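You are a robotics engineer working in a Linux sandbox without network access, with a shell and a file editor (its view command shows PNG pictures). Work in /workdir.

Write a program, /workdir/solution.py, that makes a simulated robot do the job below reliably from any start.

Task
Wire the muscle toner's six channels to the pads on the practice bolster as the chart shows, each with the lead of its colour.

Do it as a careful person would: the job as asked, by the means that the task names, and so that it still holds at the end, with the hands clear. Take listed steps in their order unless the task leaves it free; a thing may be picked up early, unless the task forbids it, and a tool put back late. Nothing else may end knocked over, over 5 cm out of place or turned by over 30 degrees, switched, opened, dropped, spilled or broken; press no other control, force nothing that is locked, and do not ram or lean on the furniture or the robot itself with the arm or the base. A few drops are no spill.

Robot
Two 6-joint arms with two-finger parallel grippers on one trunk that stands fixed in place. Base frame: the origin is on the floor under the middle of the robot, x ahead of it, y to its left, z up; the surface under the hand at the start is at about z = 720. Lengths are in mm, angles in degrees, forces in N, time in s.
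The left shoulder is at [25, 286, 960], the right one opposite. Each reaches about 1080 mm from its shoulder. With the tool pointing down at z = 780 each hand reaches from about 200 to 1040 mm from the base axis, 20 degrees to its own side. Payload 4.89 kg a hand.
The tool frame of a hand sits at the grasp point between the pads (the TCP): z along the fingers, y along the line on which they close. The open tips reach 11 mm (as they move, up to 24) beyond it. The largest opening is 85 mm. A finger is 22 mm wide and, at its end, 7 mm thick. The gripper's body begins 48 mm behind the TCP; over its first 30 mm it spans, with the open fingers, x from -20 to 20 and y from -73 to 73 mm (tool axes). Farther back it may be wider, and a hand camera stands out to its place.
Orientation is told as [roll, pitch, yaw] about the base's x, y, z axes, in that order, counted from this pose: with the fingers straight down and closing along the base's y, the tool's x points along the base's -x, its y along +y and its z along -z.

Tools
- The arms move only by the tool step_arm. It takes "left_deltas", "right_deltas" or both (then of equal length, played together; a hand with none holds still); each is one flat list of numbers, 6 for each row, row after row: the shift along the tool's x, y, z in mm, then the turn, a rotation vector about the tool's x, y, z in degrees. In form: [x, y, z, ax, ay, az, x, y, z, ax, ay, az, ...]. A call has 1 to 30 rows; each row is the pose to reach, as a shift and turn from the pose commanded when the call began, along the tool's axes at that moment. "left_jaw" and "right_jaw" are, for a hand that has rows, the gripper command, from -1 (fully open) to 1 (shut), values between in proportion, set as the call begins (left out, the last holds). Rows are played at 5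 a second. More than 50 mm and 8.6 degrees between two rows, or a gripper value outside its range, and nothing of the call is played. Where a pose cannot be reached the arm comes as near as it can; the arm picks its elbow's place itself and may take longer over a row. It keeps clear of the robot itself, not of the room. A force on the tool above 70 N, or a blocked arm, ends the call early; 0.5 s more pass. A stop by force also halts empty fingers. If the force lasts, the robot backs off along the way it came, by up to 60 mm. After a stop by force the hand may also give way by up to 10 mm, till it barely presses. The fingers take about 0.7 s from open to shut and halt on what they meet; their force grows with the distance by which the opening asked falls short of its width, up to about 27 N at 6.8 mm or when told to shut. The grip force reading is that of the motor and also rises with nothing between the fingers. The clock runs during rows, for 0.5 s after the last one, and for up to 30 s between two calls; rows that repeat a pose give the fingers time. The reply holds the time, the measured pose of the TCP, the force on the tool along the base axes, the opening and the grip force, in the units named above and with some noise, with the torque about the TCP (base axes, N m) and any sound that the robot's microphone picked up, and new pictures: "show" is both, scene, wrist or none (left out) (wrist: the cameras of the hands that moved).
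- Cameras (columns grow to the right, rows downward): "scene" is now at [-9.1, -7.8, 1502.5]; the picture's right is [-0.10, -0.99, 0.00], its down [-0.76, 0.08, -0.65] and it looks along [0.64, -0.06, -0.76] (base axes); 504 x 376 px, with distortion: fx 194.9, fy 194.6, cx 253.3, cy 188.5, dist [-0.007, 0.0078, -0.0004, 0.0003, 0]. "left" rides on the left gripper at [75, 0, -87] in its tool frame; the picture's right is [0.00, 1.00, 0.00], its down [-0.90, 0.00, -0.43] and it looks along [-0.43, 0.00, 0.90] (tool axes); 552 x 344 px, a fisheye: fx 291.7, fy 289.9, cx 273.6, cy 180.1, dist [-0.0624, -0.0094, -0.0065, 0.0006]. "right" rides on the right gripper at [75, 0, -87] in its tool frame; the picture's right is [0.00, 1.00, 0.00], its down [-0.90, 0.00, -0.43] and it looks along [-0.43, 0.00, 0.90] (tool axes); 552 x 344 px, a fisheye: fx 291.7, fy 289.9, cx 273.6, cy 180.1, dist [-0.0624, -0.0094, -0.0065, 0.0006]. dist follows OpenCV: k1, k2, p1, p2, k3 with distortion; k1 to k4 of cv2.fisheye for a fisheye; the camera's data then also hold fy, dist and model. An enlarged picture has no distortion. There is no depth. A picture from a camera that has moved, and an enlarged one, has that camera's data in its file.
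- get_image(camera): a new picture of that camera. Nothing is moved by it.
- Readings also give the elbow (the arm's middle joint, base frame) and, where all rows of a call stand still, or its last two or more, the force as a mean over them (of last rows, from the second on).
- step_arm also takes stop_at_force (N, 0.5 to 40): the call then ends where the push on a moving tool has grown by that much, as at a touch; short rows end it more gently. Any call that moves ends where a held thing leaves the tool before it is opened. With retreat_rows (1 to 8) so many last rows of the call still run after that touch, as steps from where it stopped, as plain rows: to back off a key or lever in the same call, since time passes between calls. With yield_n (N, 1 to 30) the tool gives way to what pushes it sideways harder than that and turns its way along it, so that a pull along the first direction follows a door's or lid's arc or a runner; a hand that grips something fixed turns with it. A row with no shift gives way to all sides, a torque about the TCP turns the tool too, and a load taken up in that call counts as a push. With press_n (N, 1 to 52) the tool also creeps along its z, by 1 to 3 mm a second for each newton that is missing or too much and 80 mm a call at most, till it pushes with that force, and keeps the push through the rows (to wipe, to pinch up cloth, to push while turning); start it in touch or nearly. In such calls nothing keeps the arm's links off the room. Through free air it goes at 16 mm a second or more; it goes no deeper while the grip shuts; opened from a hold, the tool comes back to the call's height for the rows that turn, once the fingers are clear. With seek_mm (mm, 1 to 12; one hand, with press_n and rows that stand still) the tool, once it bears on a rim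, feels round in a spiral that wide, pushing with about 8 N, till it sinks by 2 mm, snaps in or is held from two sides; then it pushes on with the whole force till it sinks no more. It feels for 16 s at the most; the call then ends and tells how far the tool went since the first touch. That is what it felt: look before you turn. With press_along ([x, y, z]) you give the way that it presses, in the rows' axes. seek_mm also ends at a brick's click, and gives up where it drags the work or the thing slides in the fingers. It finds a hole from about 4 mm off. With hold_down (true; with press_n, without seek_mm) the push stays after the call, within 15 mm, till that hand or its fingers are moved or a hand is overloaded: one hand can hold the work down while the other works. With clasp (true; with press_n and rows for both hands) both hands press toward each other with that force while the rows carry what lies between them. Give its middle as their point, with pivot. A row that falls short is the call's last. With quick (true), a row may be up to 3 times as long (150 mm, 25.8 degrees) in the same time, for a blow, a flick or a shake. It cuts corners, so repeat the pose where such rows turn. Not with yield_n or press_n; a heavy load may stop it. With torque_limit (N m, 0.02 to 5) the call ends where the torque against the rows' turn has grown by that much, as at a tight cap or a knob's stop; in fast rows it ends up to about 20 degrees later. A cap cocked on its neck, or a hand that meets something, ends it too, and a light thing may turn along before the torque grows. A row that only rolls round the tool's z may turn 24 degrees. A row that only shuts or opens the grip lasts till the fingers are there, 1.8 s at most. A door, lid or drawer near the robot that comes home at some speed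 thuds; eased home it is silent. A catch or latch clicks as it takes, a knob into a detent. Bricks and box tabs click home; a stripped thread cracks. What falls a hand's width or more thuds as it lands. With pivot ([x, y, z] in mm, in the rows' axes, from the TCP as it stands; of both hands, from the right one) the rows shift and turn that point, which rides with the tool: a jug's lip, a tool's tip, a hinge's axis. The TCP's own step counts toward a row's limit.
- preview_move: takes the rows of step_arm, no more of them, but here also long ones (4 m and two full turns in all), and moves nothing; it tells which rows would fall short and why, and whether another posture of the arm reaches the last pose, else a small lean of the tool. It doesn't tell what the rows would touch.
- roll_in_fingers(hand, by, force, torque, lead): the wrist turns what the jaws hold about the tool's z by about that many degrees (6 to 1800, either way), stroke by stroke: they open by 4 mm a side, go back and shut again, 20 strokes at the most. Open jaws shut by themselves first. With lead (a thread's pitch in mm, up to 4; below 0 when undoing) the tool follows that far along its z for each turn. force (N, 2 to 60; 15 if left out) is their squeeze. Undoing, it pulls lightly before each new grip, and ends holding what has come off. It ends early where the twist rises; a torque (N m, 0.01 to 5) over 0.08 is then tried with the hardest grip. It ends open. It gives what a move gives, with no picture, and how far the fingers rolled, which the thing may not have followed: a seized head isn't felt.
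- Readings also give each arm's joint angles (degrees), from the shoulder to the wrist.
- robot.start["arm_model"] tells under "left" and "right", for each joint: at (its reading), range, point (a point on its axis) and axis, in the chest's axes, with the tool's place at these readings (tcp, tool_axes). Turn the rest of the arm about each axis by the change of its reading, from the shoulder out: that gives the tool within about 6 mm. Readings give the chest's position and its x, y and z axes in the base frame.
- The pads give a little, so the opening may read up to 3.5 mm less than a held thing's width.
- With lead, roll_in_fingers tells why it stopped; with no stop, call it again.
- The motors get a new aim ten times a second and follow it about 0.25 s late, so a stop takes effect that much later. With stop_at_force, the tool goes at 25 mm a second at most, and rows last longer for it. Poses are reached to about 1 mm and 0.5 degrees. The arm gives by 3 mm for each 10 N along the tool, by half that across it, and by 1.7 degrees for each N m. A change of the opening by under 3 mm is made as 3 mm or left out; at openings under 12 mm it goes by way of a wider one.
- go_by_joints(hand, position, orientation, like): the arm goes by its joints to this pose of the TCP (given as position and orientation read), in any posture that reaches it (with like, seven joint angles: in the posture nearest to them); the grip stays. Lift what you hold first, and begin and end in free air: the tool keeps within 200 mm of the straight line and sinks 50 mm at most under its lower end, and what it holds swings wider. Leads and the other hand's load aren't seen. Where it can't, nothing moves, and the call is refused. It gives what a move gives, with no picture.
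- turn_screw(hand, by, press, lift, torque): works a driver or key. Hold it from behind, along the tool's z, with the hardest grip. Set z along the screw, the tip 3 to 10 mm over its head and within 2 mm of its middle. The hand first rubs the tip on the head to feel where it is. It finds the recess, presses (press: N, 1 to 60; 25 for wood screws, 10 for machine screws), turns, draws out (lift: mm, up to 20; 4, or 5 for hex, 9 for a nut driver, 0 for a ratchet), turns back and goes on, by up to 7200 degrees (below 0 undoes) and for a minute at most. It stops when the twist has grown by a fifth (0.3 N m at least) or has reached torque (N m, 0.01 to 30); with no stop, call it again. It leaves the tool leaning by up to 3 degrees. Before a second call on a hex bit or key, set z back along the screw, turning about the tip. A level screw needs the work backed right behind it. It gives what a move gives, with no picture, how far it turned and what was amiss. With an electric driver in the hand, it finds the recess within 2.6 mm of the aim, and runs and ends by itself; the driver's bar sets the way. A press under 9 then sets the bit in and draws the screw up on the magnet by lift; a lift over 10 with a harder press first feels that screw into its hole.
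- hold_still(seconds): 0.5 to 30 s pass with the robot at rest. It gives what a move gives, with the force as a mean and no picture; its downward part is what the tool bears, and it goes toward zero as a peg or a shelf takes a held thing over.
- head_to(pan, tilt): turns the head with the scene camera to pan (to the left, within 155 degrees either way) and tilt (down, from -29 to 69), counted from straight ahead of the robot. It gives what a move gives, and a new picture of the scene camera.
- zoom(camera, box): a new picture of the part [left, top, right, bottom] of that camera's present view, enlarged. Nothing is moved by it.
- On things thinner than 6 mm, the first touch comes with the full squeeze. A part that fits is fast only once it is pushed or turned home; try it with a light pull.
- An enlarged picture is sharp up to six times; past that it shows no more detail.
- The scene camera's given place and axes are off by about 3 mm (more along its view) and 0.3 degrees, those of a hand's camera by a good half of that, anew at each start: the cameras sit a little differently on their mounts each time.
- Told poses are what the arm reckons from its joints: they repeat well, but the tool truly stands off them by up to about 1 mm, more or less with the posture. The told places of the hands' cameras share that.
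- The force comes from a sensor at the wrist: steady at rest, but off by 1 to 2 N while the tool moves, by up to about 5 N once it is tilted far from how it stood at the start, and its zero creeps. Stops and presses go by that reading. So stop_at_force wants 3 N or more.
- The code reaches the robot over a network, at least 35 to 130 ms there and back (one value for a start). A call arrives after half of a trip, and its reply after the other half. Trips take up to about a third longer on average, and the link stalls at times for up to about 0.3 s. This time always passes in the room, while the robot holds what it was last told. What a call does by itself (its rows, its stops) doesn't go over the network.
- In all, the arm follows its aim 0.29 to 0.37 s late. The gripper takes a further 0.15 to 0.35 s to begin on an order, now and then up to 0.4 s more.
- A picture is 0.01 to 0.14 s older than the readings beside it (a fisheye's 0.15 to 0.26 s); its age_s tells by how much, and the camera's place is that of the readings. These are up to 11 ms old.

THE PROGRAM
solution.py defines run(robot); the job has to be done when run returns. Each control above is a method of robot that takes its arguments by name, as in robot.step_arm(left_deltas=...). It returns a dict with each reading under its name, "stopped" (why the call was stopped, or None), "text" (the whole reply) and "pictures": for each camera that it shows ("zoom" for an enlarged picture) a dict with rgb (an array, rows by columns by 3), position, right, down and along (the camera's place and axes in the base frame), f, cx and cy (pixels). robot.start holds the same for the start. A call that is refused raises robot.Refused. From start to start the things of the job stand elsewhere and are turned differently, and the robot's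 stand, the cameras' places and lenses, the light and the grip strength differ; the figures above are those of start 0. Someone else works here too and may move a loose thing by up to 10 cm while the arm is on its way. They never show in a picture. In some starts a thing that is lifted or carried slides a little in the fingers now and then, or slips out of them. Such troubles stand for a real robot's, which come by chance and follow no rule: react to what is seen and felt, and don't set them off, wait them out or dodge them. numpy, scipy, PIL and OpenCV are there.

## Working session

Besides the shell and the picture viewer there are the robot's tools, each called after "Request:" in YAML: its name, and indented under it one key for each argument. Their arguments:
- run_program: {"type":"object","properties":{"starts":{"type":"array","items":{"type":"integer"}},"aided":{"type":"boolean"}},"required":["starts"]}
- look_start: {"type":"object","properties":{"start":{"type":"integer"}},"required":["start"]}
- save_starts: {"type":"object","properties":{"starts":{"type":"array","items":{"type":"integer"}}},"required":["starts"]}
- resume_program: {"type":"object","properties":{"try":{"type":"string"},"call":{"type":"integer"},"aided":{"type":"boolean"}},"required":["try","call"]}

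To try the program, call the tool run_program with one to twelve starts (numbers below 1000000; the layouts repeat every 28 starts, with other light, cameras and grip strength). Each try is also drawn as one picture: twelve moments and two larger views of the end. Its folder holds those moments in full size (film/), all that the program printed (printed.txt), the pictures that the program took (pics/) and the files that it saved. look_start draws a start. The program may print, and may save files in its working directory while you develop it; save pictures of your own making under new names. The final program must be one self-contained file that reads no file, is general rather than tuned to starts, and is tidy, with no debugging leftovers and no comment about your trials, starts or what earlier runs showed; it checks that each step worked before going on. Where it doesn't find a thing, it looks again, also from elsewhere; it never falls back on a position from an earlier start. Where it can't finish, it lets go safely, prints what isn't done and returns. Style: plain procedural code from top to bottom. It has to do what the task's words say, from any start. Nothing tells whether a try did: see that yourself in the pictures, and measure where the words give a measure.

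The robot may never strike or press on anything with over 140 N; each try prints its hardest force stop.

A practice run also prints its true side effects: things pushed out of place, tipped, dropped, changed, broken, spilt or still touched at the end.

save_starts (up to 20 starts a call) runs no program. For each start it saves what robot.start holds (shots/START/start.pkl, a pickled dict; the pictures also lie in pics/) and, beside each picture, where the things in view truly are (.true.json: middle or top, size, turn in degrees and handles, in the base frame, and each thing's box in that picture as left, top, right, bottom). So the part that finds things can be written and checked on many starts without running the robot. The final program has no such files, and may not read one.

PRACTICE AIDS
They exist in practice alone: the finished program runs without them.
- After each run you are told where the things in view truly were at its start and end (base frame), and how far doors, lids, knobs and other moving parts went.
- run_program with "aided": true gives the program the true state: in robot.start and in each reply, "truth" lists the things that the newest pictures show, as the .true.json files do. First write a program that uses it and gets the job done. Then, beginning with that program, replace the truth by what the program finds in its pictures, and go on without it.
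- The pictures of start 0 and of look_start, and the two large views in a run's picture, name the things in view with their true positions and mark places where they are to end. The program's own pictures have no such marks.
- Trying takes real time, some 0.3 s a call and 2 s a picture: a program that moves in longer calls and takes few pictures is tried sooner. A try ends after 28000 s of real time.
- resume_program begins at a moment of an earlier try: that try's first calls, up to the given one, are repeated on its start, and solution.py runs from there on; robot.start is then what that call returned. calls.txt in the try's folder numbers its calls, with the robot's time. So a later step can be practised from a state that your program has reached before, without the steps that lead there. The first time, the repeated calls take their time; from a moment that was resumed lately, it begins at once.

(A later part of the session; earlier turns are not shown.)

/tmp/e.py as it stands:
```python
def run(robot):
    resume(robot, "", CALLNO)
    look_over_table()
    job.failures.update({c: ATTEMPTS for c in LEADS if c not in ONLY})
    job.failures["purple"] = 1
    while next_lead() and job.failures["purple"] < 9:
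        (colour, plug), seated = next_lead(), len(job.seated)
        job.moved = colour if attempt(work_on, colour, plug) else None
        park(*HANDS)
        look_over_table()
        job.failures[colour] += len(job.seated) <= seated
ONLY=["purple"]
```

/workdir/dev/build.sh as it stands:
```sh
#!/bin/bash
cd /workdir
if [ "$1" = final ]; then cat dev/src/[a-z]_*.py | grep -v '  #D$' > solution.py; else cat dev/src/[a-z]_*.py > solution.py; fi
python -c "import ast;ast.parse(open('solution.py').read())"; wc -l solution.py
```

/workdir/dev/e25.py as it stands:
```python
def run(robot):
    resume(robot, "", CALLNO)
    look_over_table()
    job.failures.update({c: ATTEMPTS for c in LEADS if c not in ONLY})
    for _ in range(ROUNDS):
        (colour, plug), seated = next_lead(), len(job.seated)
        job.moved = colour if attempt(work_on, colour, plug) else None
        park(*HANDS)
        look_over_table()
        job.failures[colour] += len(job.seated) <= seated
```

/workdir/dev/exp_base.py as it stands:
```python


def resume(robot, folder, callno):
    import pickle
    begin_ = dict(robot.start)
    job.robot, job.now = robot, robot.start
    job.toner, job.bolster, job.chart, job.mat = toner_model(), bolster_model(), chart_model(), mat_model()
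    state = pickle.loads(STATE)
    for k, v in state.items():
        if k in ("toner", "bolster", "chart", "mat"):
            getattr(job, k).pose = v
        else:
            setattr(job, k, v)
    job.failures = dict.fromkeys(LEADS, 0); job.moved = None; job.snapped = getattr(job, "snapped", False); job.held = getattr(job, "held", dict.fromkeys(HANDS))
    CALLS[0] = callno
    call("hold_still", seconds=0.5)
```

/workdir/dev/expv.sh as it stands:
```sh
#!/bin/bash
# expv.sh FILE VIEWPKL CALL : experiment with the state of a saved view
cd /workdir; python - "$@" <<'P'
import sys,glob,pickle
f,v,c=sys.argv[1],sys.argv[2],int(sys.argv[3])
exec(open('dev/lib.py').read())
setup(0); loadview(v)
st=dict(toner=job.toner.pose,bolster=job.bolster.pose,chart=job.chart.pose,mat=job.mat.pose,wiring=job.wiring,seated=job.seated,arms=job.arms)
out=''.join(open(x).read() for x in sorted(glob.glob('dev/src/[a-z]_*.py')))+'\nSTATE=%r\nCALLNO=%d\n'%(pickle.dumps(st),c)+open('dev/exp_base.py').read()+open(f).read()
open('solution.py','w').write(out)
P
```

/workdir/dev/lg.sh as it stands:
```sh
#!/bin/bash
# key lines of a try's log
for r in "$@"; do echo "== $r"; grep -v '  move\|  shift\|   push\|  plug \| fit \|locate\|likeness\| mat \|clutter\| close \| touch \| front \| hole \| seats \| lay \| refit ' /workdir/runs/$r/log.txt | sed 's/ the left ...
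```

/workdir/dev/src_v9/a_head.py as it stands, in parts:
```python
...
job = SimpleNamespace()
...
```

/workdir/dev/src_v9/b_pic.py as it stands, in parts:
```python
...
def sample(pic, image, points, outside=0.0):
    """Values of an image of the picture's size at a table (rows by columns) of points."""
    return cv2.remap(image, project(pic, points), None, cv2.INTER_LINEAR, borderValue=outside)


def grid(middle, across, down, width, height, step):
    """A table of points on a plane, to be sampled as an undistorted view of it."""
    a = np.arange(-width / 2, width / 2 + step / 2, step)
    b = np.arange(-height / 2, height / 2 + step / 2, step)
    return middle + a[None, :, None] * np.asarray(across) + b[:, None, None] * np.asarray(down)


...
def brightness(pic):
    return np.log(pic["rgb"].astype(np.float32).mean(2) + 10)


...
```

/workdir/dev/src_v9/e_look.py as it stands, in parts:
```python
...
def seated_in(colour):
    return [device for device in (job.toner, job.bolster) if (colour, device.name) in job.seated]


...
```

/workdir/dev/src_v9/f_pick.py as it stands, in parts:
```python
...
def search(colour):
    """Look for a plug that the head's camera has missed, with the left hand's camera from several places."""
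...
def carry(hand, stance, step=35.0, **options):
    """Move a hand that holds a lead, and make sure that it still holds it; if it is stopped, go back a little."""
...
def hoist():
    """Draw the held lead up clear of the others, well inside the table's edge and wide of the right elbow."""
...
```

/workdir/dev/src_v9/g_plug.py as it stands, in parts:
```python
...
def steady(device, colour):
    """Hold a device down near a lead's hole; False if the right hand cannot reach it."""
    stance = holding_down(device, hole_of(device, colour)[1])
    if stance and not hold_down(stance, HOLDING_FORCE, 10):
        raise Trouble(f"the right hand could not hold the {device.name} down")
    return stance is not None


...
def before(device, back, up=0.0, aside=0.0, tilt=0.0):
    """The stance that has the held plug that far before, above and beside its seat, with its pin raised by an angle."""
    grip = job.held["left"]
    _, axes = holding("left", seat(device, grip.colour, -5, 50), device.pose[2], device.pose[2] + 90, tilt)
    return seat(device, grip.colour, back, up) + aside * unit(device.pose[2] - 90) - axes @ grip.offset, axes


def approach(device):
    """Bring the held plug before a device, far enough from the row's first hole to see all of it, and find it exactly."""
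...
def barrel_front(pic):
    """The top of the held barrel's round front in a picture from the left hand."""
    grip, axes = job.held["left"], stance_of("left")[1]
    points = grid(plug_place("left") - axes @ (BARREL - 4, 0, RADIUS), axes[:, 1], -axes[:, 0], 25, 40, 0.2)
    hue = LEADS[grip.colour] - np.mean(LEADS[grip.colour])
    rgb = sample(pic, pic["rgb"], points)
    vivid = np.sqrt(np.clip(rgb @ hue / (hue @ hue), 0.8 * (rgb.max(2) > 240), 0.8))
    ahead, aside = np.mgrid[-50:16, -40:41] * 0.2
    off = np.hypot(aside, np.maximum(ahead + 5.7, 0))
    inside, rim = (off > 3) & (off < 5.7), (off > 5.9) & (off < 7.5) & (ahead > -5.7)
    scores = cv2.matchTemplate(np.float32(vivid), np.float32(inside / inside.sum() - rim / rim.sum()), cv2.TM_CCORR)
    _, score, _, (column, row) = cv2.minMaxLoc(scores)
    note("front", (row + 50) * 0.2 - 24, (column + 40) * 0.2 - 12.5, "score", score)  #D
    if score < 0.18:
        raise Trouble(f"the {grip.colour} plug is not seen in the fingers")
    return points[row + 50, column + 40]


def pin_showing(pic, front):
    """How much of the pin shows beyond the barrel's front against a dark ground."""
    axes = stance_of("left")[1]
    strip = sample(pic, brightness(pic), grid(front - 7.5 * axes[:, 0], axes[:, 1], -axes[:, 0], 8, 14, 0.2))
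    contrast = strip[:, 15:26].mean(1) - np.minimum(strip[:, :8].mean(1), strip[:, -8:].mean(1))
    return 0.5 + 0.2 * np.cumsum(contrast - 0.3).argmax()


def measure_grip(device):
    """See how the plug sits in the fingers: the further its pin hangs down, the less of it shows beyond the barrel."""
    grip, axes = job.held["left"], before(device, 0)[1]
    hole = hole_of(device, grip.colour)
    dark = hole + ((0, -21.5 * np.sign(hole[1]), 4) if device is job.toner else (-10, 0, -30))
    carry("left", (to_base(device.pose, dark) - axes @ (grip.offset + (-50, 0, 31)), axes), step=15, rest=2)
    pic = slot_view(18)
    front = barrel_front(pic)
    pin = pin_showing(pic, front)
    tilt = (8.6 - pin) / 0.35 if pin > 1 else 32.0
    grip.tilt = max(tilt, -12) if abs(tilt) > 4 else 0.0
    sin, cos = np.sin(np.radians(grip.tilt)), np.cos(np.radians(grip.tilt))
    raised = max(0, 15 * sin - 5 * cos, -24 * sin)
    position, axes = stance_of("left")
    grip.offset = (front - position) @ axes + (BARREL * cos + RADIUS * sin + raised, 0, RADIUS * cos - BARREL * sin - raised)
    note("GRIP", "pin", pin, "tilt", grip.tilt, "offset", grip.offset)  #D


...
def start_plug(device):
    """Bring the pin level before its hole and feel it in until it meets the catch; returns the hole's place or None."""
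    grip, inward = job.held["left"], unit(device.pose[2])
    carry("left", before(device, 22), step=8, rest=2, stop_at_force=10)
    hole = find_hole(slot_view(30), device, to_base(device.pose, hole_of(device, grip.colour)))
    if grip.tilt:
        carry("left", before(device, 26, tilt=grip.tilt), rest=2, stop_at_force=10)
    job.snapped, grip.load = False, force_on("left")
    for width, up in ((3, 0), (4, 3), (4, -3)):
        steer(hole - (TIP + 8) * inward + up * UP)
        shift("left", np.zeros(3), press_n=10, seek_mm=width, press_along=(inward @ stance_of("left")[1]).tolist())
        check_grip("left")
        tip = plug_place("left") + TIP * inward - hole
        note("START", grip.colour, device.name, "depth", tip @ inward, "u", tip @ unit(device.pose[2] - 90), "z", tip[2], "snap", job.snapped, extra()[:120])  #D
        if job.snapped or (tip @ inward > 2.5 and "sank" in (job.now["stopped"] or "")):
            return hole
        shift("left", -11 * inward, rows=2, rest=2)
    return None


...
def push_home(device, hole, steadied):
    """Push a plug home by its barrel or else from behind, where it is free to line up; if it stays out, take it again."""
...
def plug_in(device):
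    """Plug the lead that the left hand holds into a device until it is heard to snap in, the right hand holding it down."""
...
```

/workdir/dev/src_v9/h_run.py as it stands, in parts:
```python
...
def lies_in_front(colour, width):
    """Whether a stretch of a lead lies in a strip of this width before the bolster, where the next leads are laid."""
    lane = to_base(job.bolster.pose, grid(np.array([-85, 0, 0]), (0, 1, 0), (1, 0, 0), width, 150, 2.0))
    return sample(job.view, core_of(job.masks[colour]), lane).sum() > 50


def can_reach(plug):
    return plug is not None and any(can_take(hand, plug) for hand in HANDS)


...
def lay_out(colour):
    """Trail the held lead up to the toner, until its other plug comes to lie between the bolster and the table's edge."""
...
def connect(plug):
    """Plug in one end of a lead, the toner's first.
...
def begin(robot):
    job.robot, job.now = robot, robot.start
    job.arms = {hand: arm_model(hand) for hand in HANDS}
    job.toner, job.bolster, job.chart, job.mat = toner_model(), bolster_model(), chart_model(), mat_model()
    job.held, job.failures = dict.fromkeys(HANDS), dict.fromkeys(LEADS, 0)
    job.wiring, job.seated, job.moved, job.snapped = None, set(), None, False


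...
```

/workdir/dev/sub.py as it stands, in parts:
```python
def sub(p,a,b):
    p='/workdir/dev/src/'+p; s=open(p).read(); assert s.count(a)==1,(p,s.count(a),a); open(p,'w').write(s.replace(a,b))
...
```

View /workdir/v/b.png

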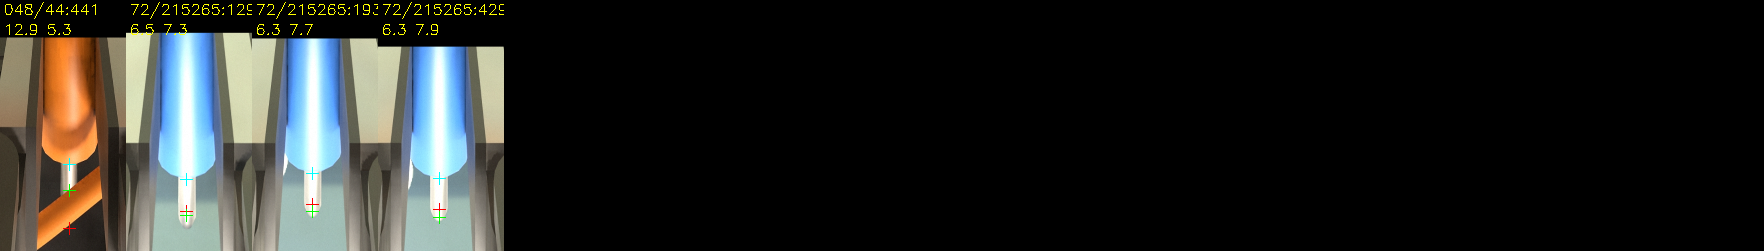

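```bash
cd /workdir; cat dev/sub.py; grep -n "offset" dev/src/*.py | cut -c1-200; sed -n 255,290p dev/src/g_plug.py; sed -n 82,125p dev/src/h_run.py
```

```text
def sub(p,a,b):
    p='/workdir/dev/src/'+p; s=open(p).read(); assert s.count(a)==1,(p,s.count(a),a); open(p,'w').write(s.replace(a,b))
def redef(p,name,new):
    import re
    p='/workdir/dev/src/'+p; s=open(p).read(); m=re.search(r'^def %s\(.*?(?=^def |^# ----|\Z)'%name,s,re.S|re.M); assert m,name
    open(p,'w').write(s[:m.start()]+(new.strip('\n')+'\n\n\n' if new.strip() else '')+s[m.end():])
dev/src/d_arm.py:50:    turn, offset, points, hinges = np.eye(3), np.zeros(3), [], []
dev/src/d_arm.py:52:        points.append(turn @ point + offset)
dev/src/d_arm.py:54:        offset, turn = offset + turn @ (point - own @ point), turn @ own
dev/src/d_arm.py:55:    return np.array(points), np.array(hinges), turn @ arm.tcp + offset, turn @ arm.axes
dev/src/f_pick.py:89:    offset = axes.T @ (lying - position) * (1, 0, 1)
dev/src/f_pick.py:90:    note("PICK", hand, thing.colour, "along", along, "raised", raised, "width", opening(hand), "offset", offset)  #D
dev/src/f_pick.py:93:    job.held[hand] = SimpleNamespace(colour=thing.colour, heading=thing.heading, offset=offset, thickness=thickness)
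dev/src/f_pick.py:124:    return position + axes @ job.held[hand].offset
dev/src/f_pick.py:133:        if reaches(hand, place - axes @ job.held[hand].offset, axes):
dev/src/f_pick.py:134:            return place - axes @ job.held[hand].offset, axes
dev/src/g_plug.py:92:    return seat(device, grip.colour, back, up) + aside * unit(device.pose[2] - 90) - axes @ grip.offset, axes
dev/src/g_plug.py:142:    carry("left", (to_base(device.pose, dark) - axes @ (grip.offset + (-50, 0, 31)), axes), step=15, rest=2)
dev/src/g_plug.py:151:    grip.offset = (front - position) @ axes + (BARREL * cos + RADIUS * sin + raised, 0, RADIUS * cos - BARREL * sin - raised)
dev/src/g_plug.py:152:    note("GRIP", "pin", pin, "tilt", grip.tilt, "offset", grip.offset)  #D
dev/src/g_plug.py:228:    grip.offset = np.array([along, grip.offset[1], deep])
dev/src/g_plug.py:230:    move({"left": (place - axes @ grip.offset, axes)}, step=10, rest=2)
dev/src/g_plug.py:285:    job.held["left"] = SimpleNamespace(colour=colour, heading=job.toner.pose[2], offset=np.array([-7.0, 0, 19]), thickness=10)
    if not job.snapped:
        grip_anew(device, place, -10, 18, 0)
        check_grip("left")


def plug_in(device):
    """Plug the lead that the left hand holds into a device until it is heard to snap in, the right hand holding it down."""
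    colour = job.held["left"].colour
    for _ in range(3):
        approach(device)
        measure_grip(device)
        steadied = steady(device, colour)
        hole = start_plug(device)
        if hole is not None:
            push_home(device, hole, steadied)
        if job.snapped:
            job.seated.add((colour, device.name))
            let_go("left")
        else:
            note("AGAIN", colour, device.name)  #D
            shift("left", -30 * unit(device.pose[2]), rows=3)
        if steadied:
            lift_off("right")
        if job.snapped:
            return
    raise Trouble(f"the {colour} plug did not snap into the {device.name}")


def unplug(colour):
    """Take a lead's plug straight out of the toner again."""
    job.held["left"] = SimpleNamespace(colour=colour, heading=job.toner.pose[2], offset=np.array([-7.0, 0, 19]), thickness=10)
    set_jaws("left", 20)
    approach(job.toner)
    carry("left", before(job.toner, 0, 35), step=15)
    steadied = steady(job.toner, colour)
    carry("left", before(job.toner, 0), step=8, rest=2, stop_at_force=8)

def connect(plug):
    """Plug in one end of a lead, the toner's first.

    A plug that only the right hand reaches, or that comes up with another cord, is just moved to a better place.
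    A loose lead is laid out first, unless it seems to be caught among the wired ones.
    """
    hand, colour = "left" if can_take("left", plug) else "right", plug.colour
    device = job.bolster if (colour, "toner") in job.seated else job.toner
    if not pick(hand, plug) or hand == "right":
        put_down(hand, clear_spot(plug.place + 100 * unit(plug.heading), colour), job.held[hand].heading)
        return
    if seated_in(colour) or (job.failures[colour] % 2 and lies_in_front(colour, 300)):
        lifted = plug_place("left") + 100 * UP + 20 * unit(heading_of(seat(job.toner, colour) - plug.place))
        carry("left", holding("left", lifted, plug.heading), rest=0, stop_at_force=SNAG)
        carry("left", before(device, 70, 90), rest=0, stop_at_force=SNAG)
    else:
        pin_neighbour()
        shot("pin")  #D
        hoist()
        lay_out(colour)
    plug_in(device)


def work_on(colour, plug):
    """Bring a lead one step further by its plug.

    Where that is hidden, hemmed in or keeps failing, the lead is laid out anew or moved by its cord.
    """
    plug = plug or search(colour)
    if can_reach(plug) and job.failures[colour] % 3 < 2:
        connect(plug)
    elif (colour, "toner") in job.seated and job.failures[colour] % 4 < 3:
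        unplug(colour)
        lay_out(colour)
        plug_in(job.toner)
    else:
        draw_out(colour, plug)


def lay_aside(hand):
    """Put a held plug down so that its cord stays stretched out on the table."""
    colour = job.held[hand].colour
    park(*(other for other in HANDS if not job.held[other]))
```

```bash
cd /workdir; python - <<'E'
import sys; sys.path.insert(0,'dev')
from sub import *
g='g_plug.py'
sub(g,'rgb @ hue / (hue @ hue), 0.8 *','rgb @ hue / (hue @ hue) - 0.2, 0.8 *')
sub(g,'inside, rim = (off > 3) &','inside, rim = (off > 4) &')
sub(g,'if score < 0.18:','if score < 0.22:')
sub(g,'''    strip = sample(pic, brightness(pic), grid(front''','''    whiteness = np.log(np.float32(pic["rgb"].min(2)) + 10)
    strip = sample(pic, whiteness, grid(front''')
sub(g,'''def measure_grip(device):
    """See how the plug sits in the fingers: the further its pin hangs down, the less of it shows beyond the barrel."""
''','''def measure_grip(device, steep):
    """See how the plug sits in the fingers: the further its pin hangs down, the less of it shows beyond the barrel.

    A pin that the barrel hides altogether is taken to hang down by the steep angle.
    """
''')
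sub(g,'if pin > 1 else 32.0','if pin > 1 else steep')
sub(g,'raised = max(0, 15 * sin - 5 * cos, -24 * sin)','raised = max(0, 12 * sin - 5 * cos, -24 * sin)')
sub(g,'carry("left", before(device, 22), step=8','carry("left", before(device, 22, max(15 - grip.offset[2], 0)), step=8')
sub(g,'''    colour = job.held["left"].colour
    for _ in range(3):
        approach(device)
        measure_grip(device)
        steadied = steady(device, colour)
        hole = start_plug(device)
        if hole is not None:
            push_home(device, hole, steadied)
''','''    grip, colour = job.held["left"], job.held["left"].colour
    for steep in (25, 33, 42):
        approach(device)
        deep = grip.offset[2]
        measure_grip(device, steep)
        steadied = steady(device, colour)
        hole = start_plug(device)
        if hole is None:
            grip.offset[2] = deep
        else:
            push_home(device, hole, steadied)
''')
h='h_run.py'
sub(h,'def connect(plug):','def connect(plug, caught):')
sub(h,'''    if seated_in(colour) or (job.failures[colour] % 2 and lies_in_front(colour, 300)):''','''    if seated_in(colour) or caught:''')
sub(h,'''        hoist()
        lay_out(colour)
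    plug_in(device)''','''        hoist()
        lay_out(colour)
        job.laid = colour
    plug_in(device)''')
sub(h,'''    Where that is hidden, hemmed in or keeps failing, the lead is laid out anew or moved by its cord.
    """
    plug = plug or search(colour)
    if can_reach(plug) and job.failures[colour] % 3 < 2:
        connect(plug)
    elif (colour, "toner") in job.seated and job.failures[colour] % 4 < 3:''','''    Where that is hidden, hemmed in or keeps failing, the lead is laid out anew or moved by its cord.
    A loose lead that has just been laid out is known to be free, whatever has failed since.
    """
    plug = plug or search(colour)
    hitches = 0 if job.laid == colour and not seated_in(colour) else job.failures[colour]
    job.laid = None
    if can_reach(plug) and hitches % 3 < 2:
        connect(plug, hitches % 2 and lies_in_front(colour, 300))
    elif (colour, "toner") in job.seated and hitches % 4 < 3:''')
sub(h,'job.wiring, job.seated, job.moved, job.snapped = None, set(), None, False','job.wiring, job.seated, job.moved, job.laid, job.snapped = None, set(), None, None, False')
E
sed -i 's/job.moved = None;/job.moved = job.laid = None;/' dev/exp_base.py
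(echo 'ONLY=["red"]; ROUNDS=1'; cat dev/e25.py) > /tmp/e.py; dev/expv.sh /tmp/e.py runs/072_start494111/view_525.pkl 525
```

```text
(no output)
```

Request:
resume_program:
  try: "072_start494111"
  call: 525

```text
start 494111: the program ran to its end; ended at 1240 s after 62 calls; force stops 1, the hardest at 70 N; side effects: none; picture: runs/073_start494111/film.png
truly, at the start (base frame, mm): red toner lead middle [753.0, -277.0, 723.0]; red toner plug middle [609.0, -133.0, 726.0], turned 44.0 degrees; red toner plug middle [644.0, -195.0, 726.0], turned 40.0 degrees; blue toner lead middle [691.0, -335.0, 722.0]; blue toner plug middle [549.0, -193.0, 726.0], turned 48.0 degrees; blue toner plug middle [579.0, -249.0, 726.0], turned 48.0 degrees; yellow toner lead middle [813.0, -238.0, 722.0]; yellow toner plug middle [677.0, -89.0, 726.0], turned 45.0 degrees; yellow toner plug middle [705.0, -147.0, 726.0], turned 45.0 degrees; green toner lead middle [719.0, -471.0, 722.0]; green toner plug middle [597.0, -311.0, 726.0], turned 40.0 degrees; green toner plug middle [620.0, -371.0, 726.0], turned 40.0 degrees; purple toner lead middle [776.0, -272.0, 723.0]; purple toner plug middle [656.0, -112.0, 726.0], turned 47.0 degrees; purple toner plug middle [685.0, -164.0, 726.0], turned 30.0 degrees; orange toner lead middle [694.0, -276.0, 722.0]
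truly, at the end (base frame, mm): red toner lead middle [812.0, 355.0, 739.0]; red toner plug middle [740.0, 147.0, 776.0], turned -128.0 degrees; blue toner lead middle [836.0, 348.0, 732.0]; blue toner plug middle [1017.0, 405.0, 756.0], turned -139.0 degrees; blue toner plug middle [795.0, 220.0, 776.0], turned -127.0 degrees; yellow toner lead middle [813.0, -238.0, 722.0]; yellow toner plug middle [677.0, -89.0, 726.0], turned 45.0 degrees; yellow toner plug middle [705.0, -147.0, 726.0], turned 45.0 degrees; green toner lead middle [797.0, 331.0, 742.0]; green toner plug middle [951.0, 350.0, 756.0], turned -139.0 degrees; green toner plug middle [767.0, 184.0, 776.0], turned -126.0 degrees; purple toner lead middle [766.0, -285.0, 724.0]; purple toner plug middle [664.0, -121.0, 726.0], turned 14.0 degrees; purple toner plug middle [666.0, -197.0, 726.0], turned 62.0 degrees; orange toner lead middle [719.0, 237.0, 739.0]; orange toner plug middle [887.0, 293.0, 756.0], turned -139.0 degrees
```

```bash
cd /workdir; dev/lg.sh 073_start494111; grep -n -B3 -A3 "70 N\|stopped: .*force" runs/073_start494111/log.txt | cut -c1-260 | head -40; wc -l solution.py
```

```text
== 073_start494111
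541 PICK left red along -5.0 raised 0.9 width 12.0
549 GRIP pin 0.5 tilt 25.0
560 START red bolster depth 5.47 u -0.44 z 1.95 snap 0.0
564 HOME bolster -23.0 0.0 w 12.0 4,0,-1/5.5 13,0,0/5.5 20,1,2/5.5 28,1,3/5.6 32,1,4/5.8
575 HOME bolster -23.0 1.0 w 8.1 -3,-1,-0/6.6 4,-1,1/6.6 14,-0,1/6.6 18,-0,0/7.4 22,-0,1/8.3 18,0,0/12.2
1582 solution.py
```

```bash
cd /workdir; sed -i 's/for steep in (25, 33, 42):/for steep in (42, 33, 25):/' solution.py; grep -n "for steep" solution.py dev/src/g_plug.py
```

```text
solution.py:1294:    for steep in (42, 33, 25):
dev/src/g_plug.py:267:    for steep in (25, 33, 42):
```

Request:
resume_program:
  try: "072_start494111"
  call: 525

```text
start 494111: the program ran to its end; ended at 1308 s after 92 calls; force stops 0; side effects: none; picture: runs/074_start494111/film.png
truly, at the start (base frame, mm): red toner lead middle [753.0, -277.0, 723.0]; red toner plug middle [609.0, -133.0, 726.0], turned 44.0 degrees; red toner plug middle [644.0, -195.0, 726.0], turned 40.0 degrees; blue toner lead middle [691.0, -335.0, 722.0]; blue toner plug middle [549.0, -193.0, 726.0], turned 48.0 degrees; blue toner plug middle [579.0, -249.0, 726.0], turned 48.0 degrees; yellow toner lead middle [813.0, -238.0, 722.0]; yellow toner plug middle [677.0, -89.0, 726.0], turned 45.0 degrees; yellow toner plug middle [705.0, -147.0, 726.0], turned 45.0 degrees; green toner lead middle [719.0, -471.0, 722.0]; green toner plug middle [597.0, -311.0, 726.0], turned 40.0 degrees; green toner plug middle [620.0, -371.0, 726.0], turned 40.0 degrees; purple toner lead middle [776.0, -272.0, 723.0]; purple toner plug middle [656.0, -112.0, 726.0], turned 47.0 degrees; purple toner plug middle [685.0, -164.0, 726.0], turned 30.0 degrees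; orange toner lead middle [694.0, -276.0, 722.0]
truly, at the end (base frame, mm): red toner lead middle [812.0, 359.0, 737.0]; red toner plug middle [743.0, 146.0, 776.0], turned -127.0 degrees; blue toner lead middle [837.0, 348.0, 732.0]; blue toner plug middle [1017.0, 405.0, 756.0], turned -139.0 degrees; blue toner plug middle [800.0, 218.0, 776.0], turned -128.0 degrees; yellow toner lead middle [813.0, -238.0, 722.0]; yellow toner plug middle [677.0, -89.0, 726.0], turned 45.0 degrees; yellow toner plug middle [705.0, -147.0, 726.0], turned 45.0 degrees; green toner lead middle [799.0, 330.0, 742.0]; green toner plug middle [951.0, 350.0, 756.0], turned -139.0 degrees; green toner plug middle [771.0, 182.0, 776.0], turned -127.0 degrees; purple toner lead middle [766.0, -285.0, 724.0]; purple toner plug middle [664.0, -121.0, 726.0], turned 14.0 degrees; purple toner plug middle [666.0, -197.0, 726.0], turned 62.0 degrees; orange toner lead middle [720.0, 238.0, 739.0]; orange toner plug middle [887.0, 293.0, 756.0], turned -139.0 degrees
```

```bash
cd /workdir; dev/lg.sh 074_start494111; (echo 'ONLY=["blue"]; ROUNDS=1'; cat dev/e25.py) > /tmp/e.py; dev/expv.sh /tmp/e.py runs/072_start215265/view_012.pkl 12
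```

```text
== 074_start494111
541 PICK left red along -5.0 raised 0.8 width 12.0
549 GRIP pin 0.5 tilt 42.0
560 START red bolster depth -4.64 u -0.81 z -0.07 snap 0.0
563 START red bolster depth -4.21 u -0.42 z 0.21 snap 0.0
567 START red bolster depth -4.51 u -0.19 z 0.21 snap 0.0
568 AGAIN red bolster
576 GRIP pin 0.5 tilt 33.0
587 START red bolster depth 3.09 u 0.2 z 1.75 snap 0.0
593 HOME bolster -23.0 0.0 w 12.0 2,-1,0/3.1 9,0,1/3.1 16,0,2/3.6 21,0,2/4.4 26,-0,1/5.2 28,1,2/6.9 27,-4,1/10.3
604 HOME bolster -23.0 1.0 w 6.8 1,-2,-0/4.7 2,-1,-0/6.9 1,-0,-0/9.5 10,-1,2/9.5 16,-0,3/9.6 23,-2,2/9.7 22,-2,1/12.4
```

Request:
resume_program:
  try: "072_start215265"
  call: 12

```text
start 215265: the program ran to its end; ended at 162 s after 66 calls; force stops 0; side effects: none; picture: runs/075_start215265/film.png
truly, at the start (base frame, mm): red toner lead middle [706.0, -300.0, 723.0]; red toner plug middle [561.0, -153.0, 726.0], turned 47.0 degrees; red toner plug middle [602.0, -216.0, 726.0], turned 40.0 degrees; blue toner lead middle [563.0, -345.0, 723.0]; blue toner plug middle [501.0, -157.0, 726.0], turned 20.0 degrees; blue toner plug middle [502.0, -221.0, 726.0], turned 20.0 degrees; yellow toner lead middle [783.0, -280.0, 722.0]; yellow toner plug middle [642.0, -138.0, 726.0], turned 46.0 degrees; yellow toner plug middle [669.0, -194.0, 726.0], turned 47.0 degrees; green toner lead middle [719.0, -449.0, 722.0]; green toner plug middle [554.0, -334.0, 726.0], turned 58.0 degrees; green toner plug middle [594.0, -384.0, 726.0], turned 58.0 degrees; purple toner lead middle [753.0, -306.0, 728.0]; purple toner plug middle [613.0, -161.0, 726.0], turned 43.0 degrees; purple toner plug middle [646.0, -215.0, 726.0], turned 44.0 degrees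; orange toner lead middle [807.0, -384.0, 727.0]
truly, at the end (base frame, mm): red toner lead middle [706.0, -300.0, 723.0]; red toner plug middle [560.0, -153.0, 726.0], turned 47.0 degrees; red toner plug middle [602.0, -216.0, 726.0], turned 40.0 degrees; blue toner lead middle [724.0, 236.0, 726.0]; blue toner plug middle [955.0, 368.0, 756.0], turned -131.0 degrees; blue toner plug middle [492.0, 29.0, 726.0], turned 143.0 degrees; yellow toner lead middle [783.0, -280.0, 722.0]; yellow toner plug middle [642.0, -138.0, 726.0], turned 46.0 degrees; yellow toner plug middle [669.0, -194.0, 726.0], turned 47.0 degrees; green toner lead middle [719.0, -449.0, 722.0]; green toner plug middle [554.0, -334.0, 726.0], turned 58.0 degrees; green toner plug middle [594.0, -384.0, 726.0], turned 58.0 degrees; purple toner lead middle [753.0, -306.0, 728.0]; purple toner plug middle [613.0, -161.0, 726.0], turned 43.0 degrees; purple toner plug middle [646.0, -215.0, 726.0], turned 44.0 degrees; orange toner lead middle [807.0, -384.0, 727.0]
```

```bash
cd /workdir; dev/lg.sh 075_start215265; dev/build.sh final; diff dev/final_v2.py solution.py
```

```text
== 075_start215265
28 PICK left blue along -5.0 raised 0.4 width 12.2
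29 PIN green green:3088 [534.1, 335.2, 6.0]
32 PIN at [13.0, -6.5, 0.0]
49 TAIL blue [-97.0, 183.0, 74.0, 85.0, 8.0] 0.0
54 GRIP pin 8.1 tilt 0.0
64 START blue toner depth 7.97 u 0.34 z 0.42 snap 0.0
66 HOME toner -64.5 1.0 w 12.2 1,-1,-0/8.0 8,1,2/8.0 10,1,2/10.3
1495 solution.py
1104c1104
<     vivid = np.sqrt(np.clip(rgb @ hue / (hue @ hue), 0.8 * (rgb.max(2) > 240), 0.8))
---
>     vivid = np.sqrt(np.clip(rgb @ hue / (hue @ hue) - 0.2, 0.8 * (rgb.max(2) > 240), 0.8))
1107c1107
<     inside, rim = (off > 3) & (off < 5.7), (off > 5.9) & (off < 7.5) & (ahead > -5.7)
---
>     inside, rim = (off > 4) & (off < 5.7), (off > 5.9) & (off < 7.5) & (ahead > -5.7)
1110c1110
<     if score < 0.18:
---
>     if score < 0.22:
1118c1118,1119
<     strip = sample(pic, brightness(pic), grid(front - 7.5 * axes[:, 0], axes[:, 1], -axes[:, 0], 8, 14, 0.2))
---
>     whiteness = np.log(np.float32(pic["rgb"].min(2)) + 10)
>     strip = sample(pic, whiteness, grid(front - 7.5 * axes[:, 0], axes[:, 1], -axes[:, 0], 8, 14, 0.2))
1123,1124c1124,1128
< def measure_grip(device):
<     """See how the plug sits in the fingers: the further its pin hangs down, the less of it shows beyond the barrel."""
---
> def measure_grip(device, steep):
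>     """See how the plug sits in the fingers: the further its pin hangs down, the less of it shows beyond the barrel.
> 
>     A pin that the barrel hides altogether is taken to hang down by the steep angle.
>     """
1132c1136
<     tilt = (8.6 - pin) / 0.35 if pin > 1 else 32.0
---
>     tilt = (8.6 - pin) / 0.35 if pin > 1 else steep
1135c1139
<     raised = max(0, 15 * sin - 5 * cos, -24 * sin)
---
>     raised = max(0, 12 * sin - 5 * cos, -24 * sin)
1165c1169
<     carry("left", before(device, 22), step=8, rest=2, stop_at_force=10)
---
>     carry("left", before(device, 22, max(15 - grip.offset[2], 0)), step=8, rest=2, stop_at_force=10)
1241,1242c1245,1246
<     colour = job.held["left"].colour
<     for _ in range(3):
---
>     grip, colour = job.held["left"], job.held["left"].colour
>     for steep in (25, 33, 42):
1244c1248,1249
<         measure_grip(device)
---
>         deep = grip.offset[2]
>         measure_grip(device, steep)
1247c1252,1254
<         if hole is not None:
---
>         if hole is None:
>             grip.offset[2] = deep
>         else:
1357c1364
< def connect(plug):
---
> def connect(plug, caught):
1368c1375
<     if seated_in(colour) or (job.failures[colour] % 2 and lies_in_front(colour, 300)):
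---
>     if seated_in(colour) or caught:
1375a1383
>         job.laid = colour
1382a1391
>     A loose lead that has just been laid out is known to be free, whatever has failed since.
1385,1387c1394,1398
<     if can_reach(plug) and job.failures[colour] % 3 < 2:
<         connect(plug)
<     elif (colour, "toner") in job.seated and job.failures[colour] % 4 < 3:
---
>     hitches = 0 if job.laid == colour and not seated_in(colour) else job.failures[colour]
>     job.laid = None
>     if can_reach(plug) and hitches % 3 < 2:
>         connect(plug, hitches % 2 and lies_in_front(colour, 300))
>     elif (colour, "toner") in job.seated and hitches % 4 < 3:
1429c1440
<     job.wiring, job.seated, job.moved, job.snapped = None, set(), None, False
---
>     job.wiring, job.seated, job.moved, job.laid, job.snapped = None, set(), None, None, False
```

```bash
cd /workdir; cp solution.py dev/final_v3.py; rm -rf dev/src_v10; cp -r dev/src dev/src_v10; grep -c -E "#D|note\(|shot\(|pickle|imwrite|open\(" solution.py; python -c "
import random
random.seed(76)
seen={25,26,27,15,24,0,4,17,11,22}; out=[(77319,11),(608238,22)]
for want in (23,1):
    n=next(n for n in iter(lambda:random.randrange(1000,999999),0) if n%28==want); out.append((n,want)); seen.add(want)
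while len(out)<10:
    n=random.randrange(1000,999999)
    if n%28 not in seen: seen.add(n%28); out.append((n,n%28))
print(out); print([n for n,_ in out])"
```

```text
0
[(77319, 11), (608238, 22), (816447, 23), (566245, 1), (131608, 8), (629487, 19), (161453, 5), (408232, 20), (769816, 12), (47659, 3)]
[77319, 608238, 816447, 566245, 131608, 629487, 161453, 408232, 769816, 47659]
```

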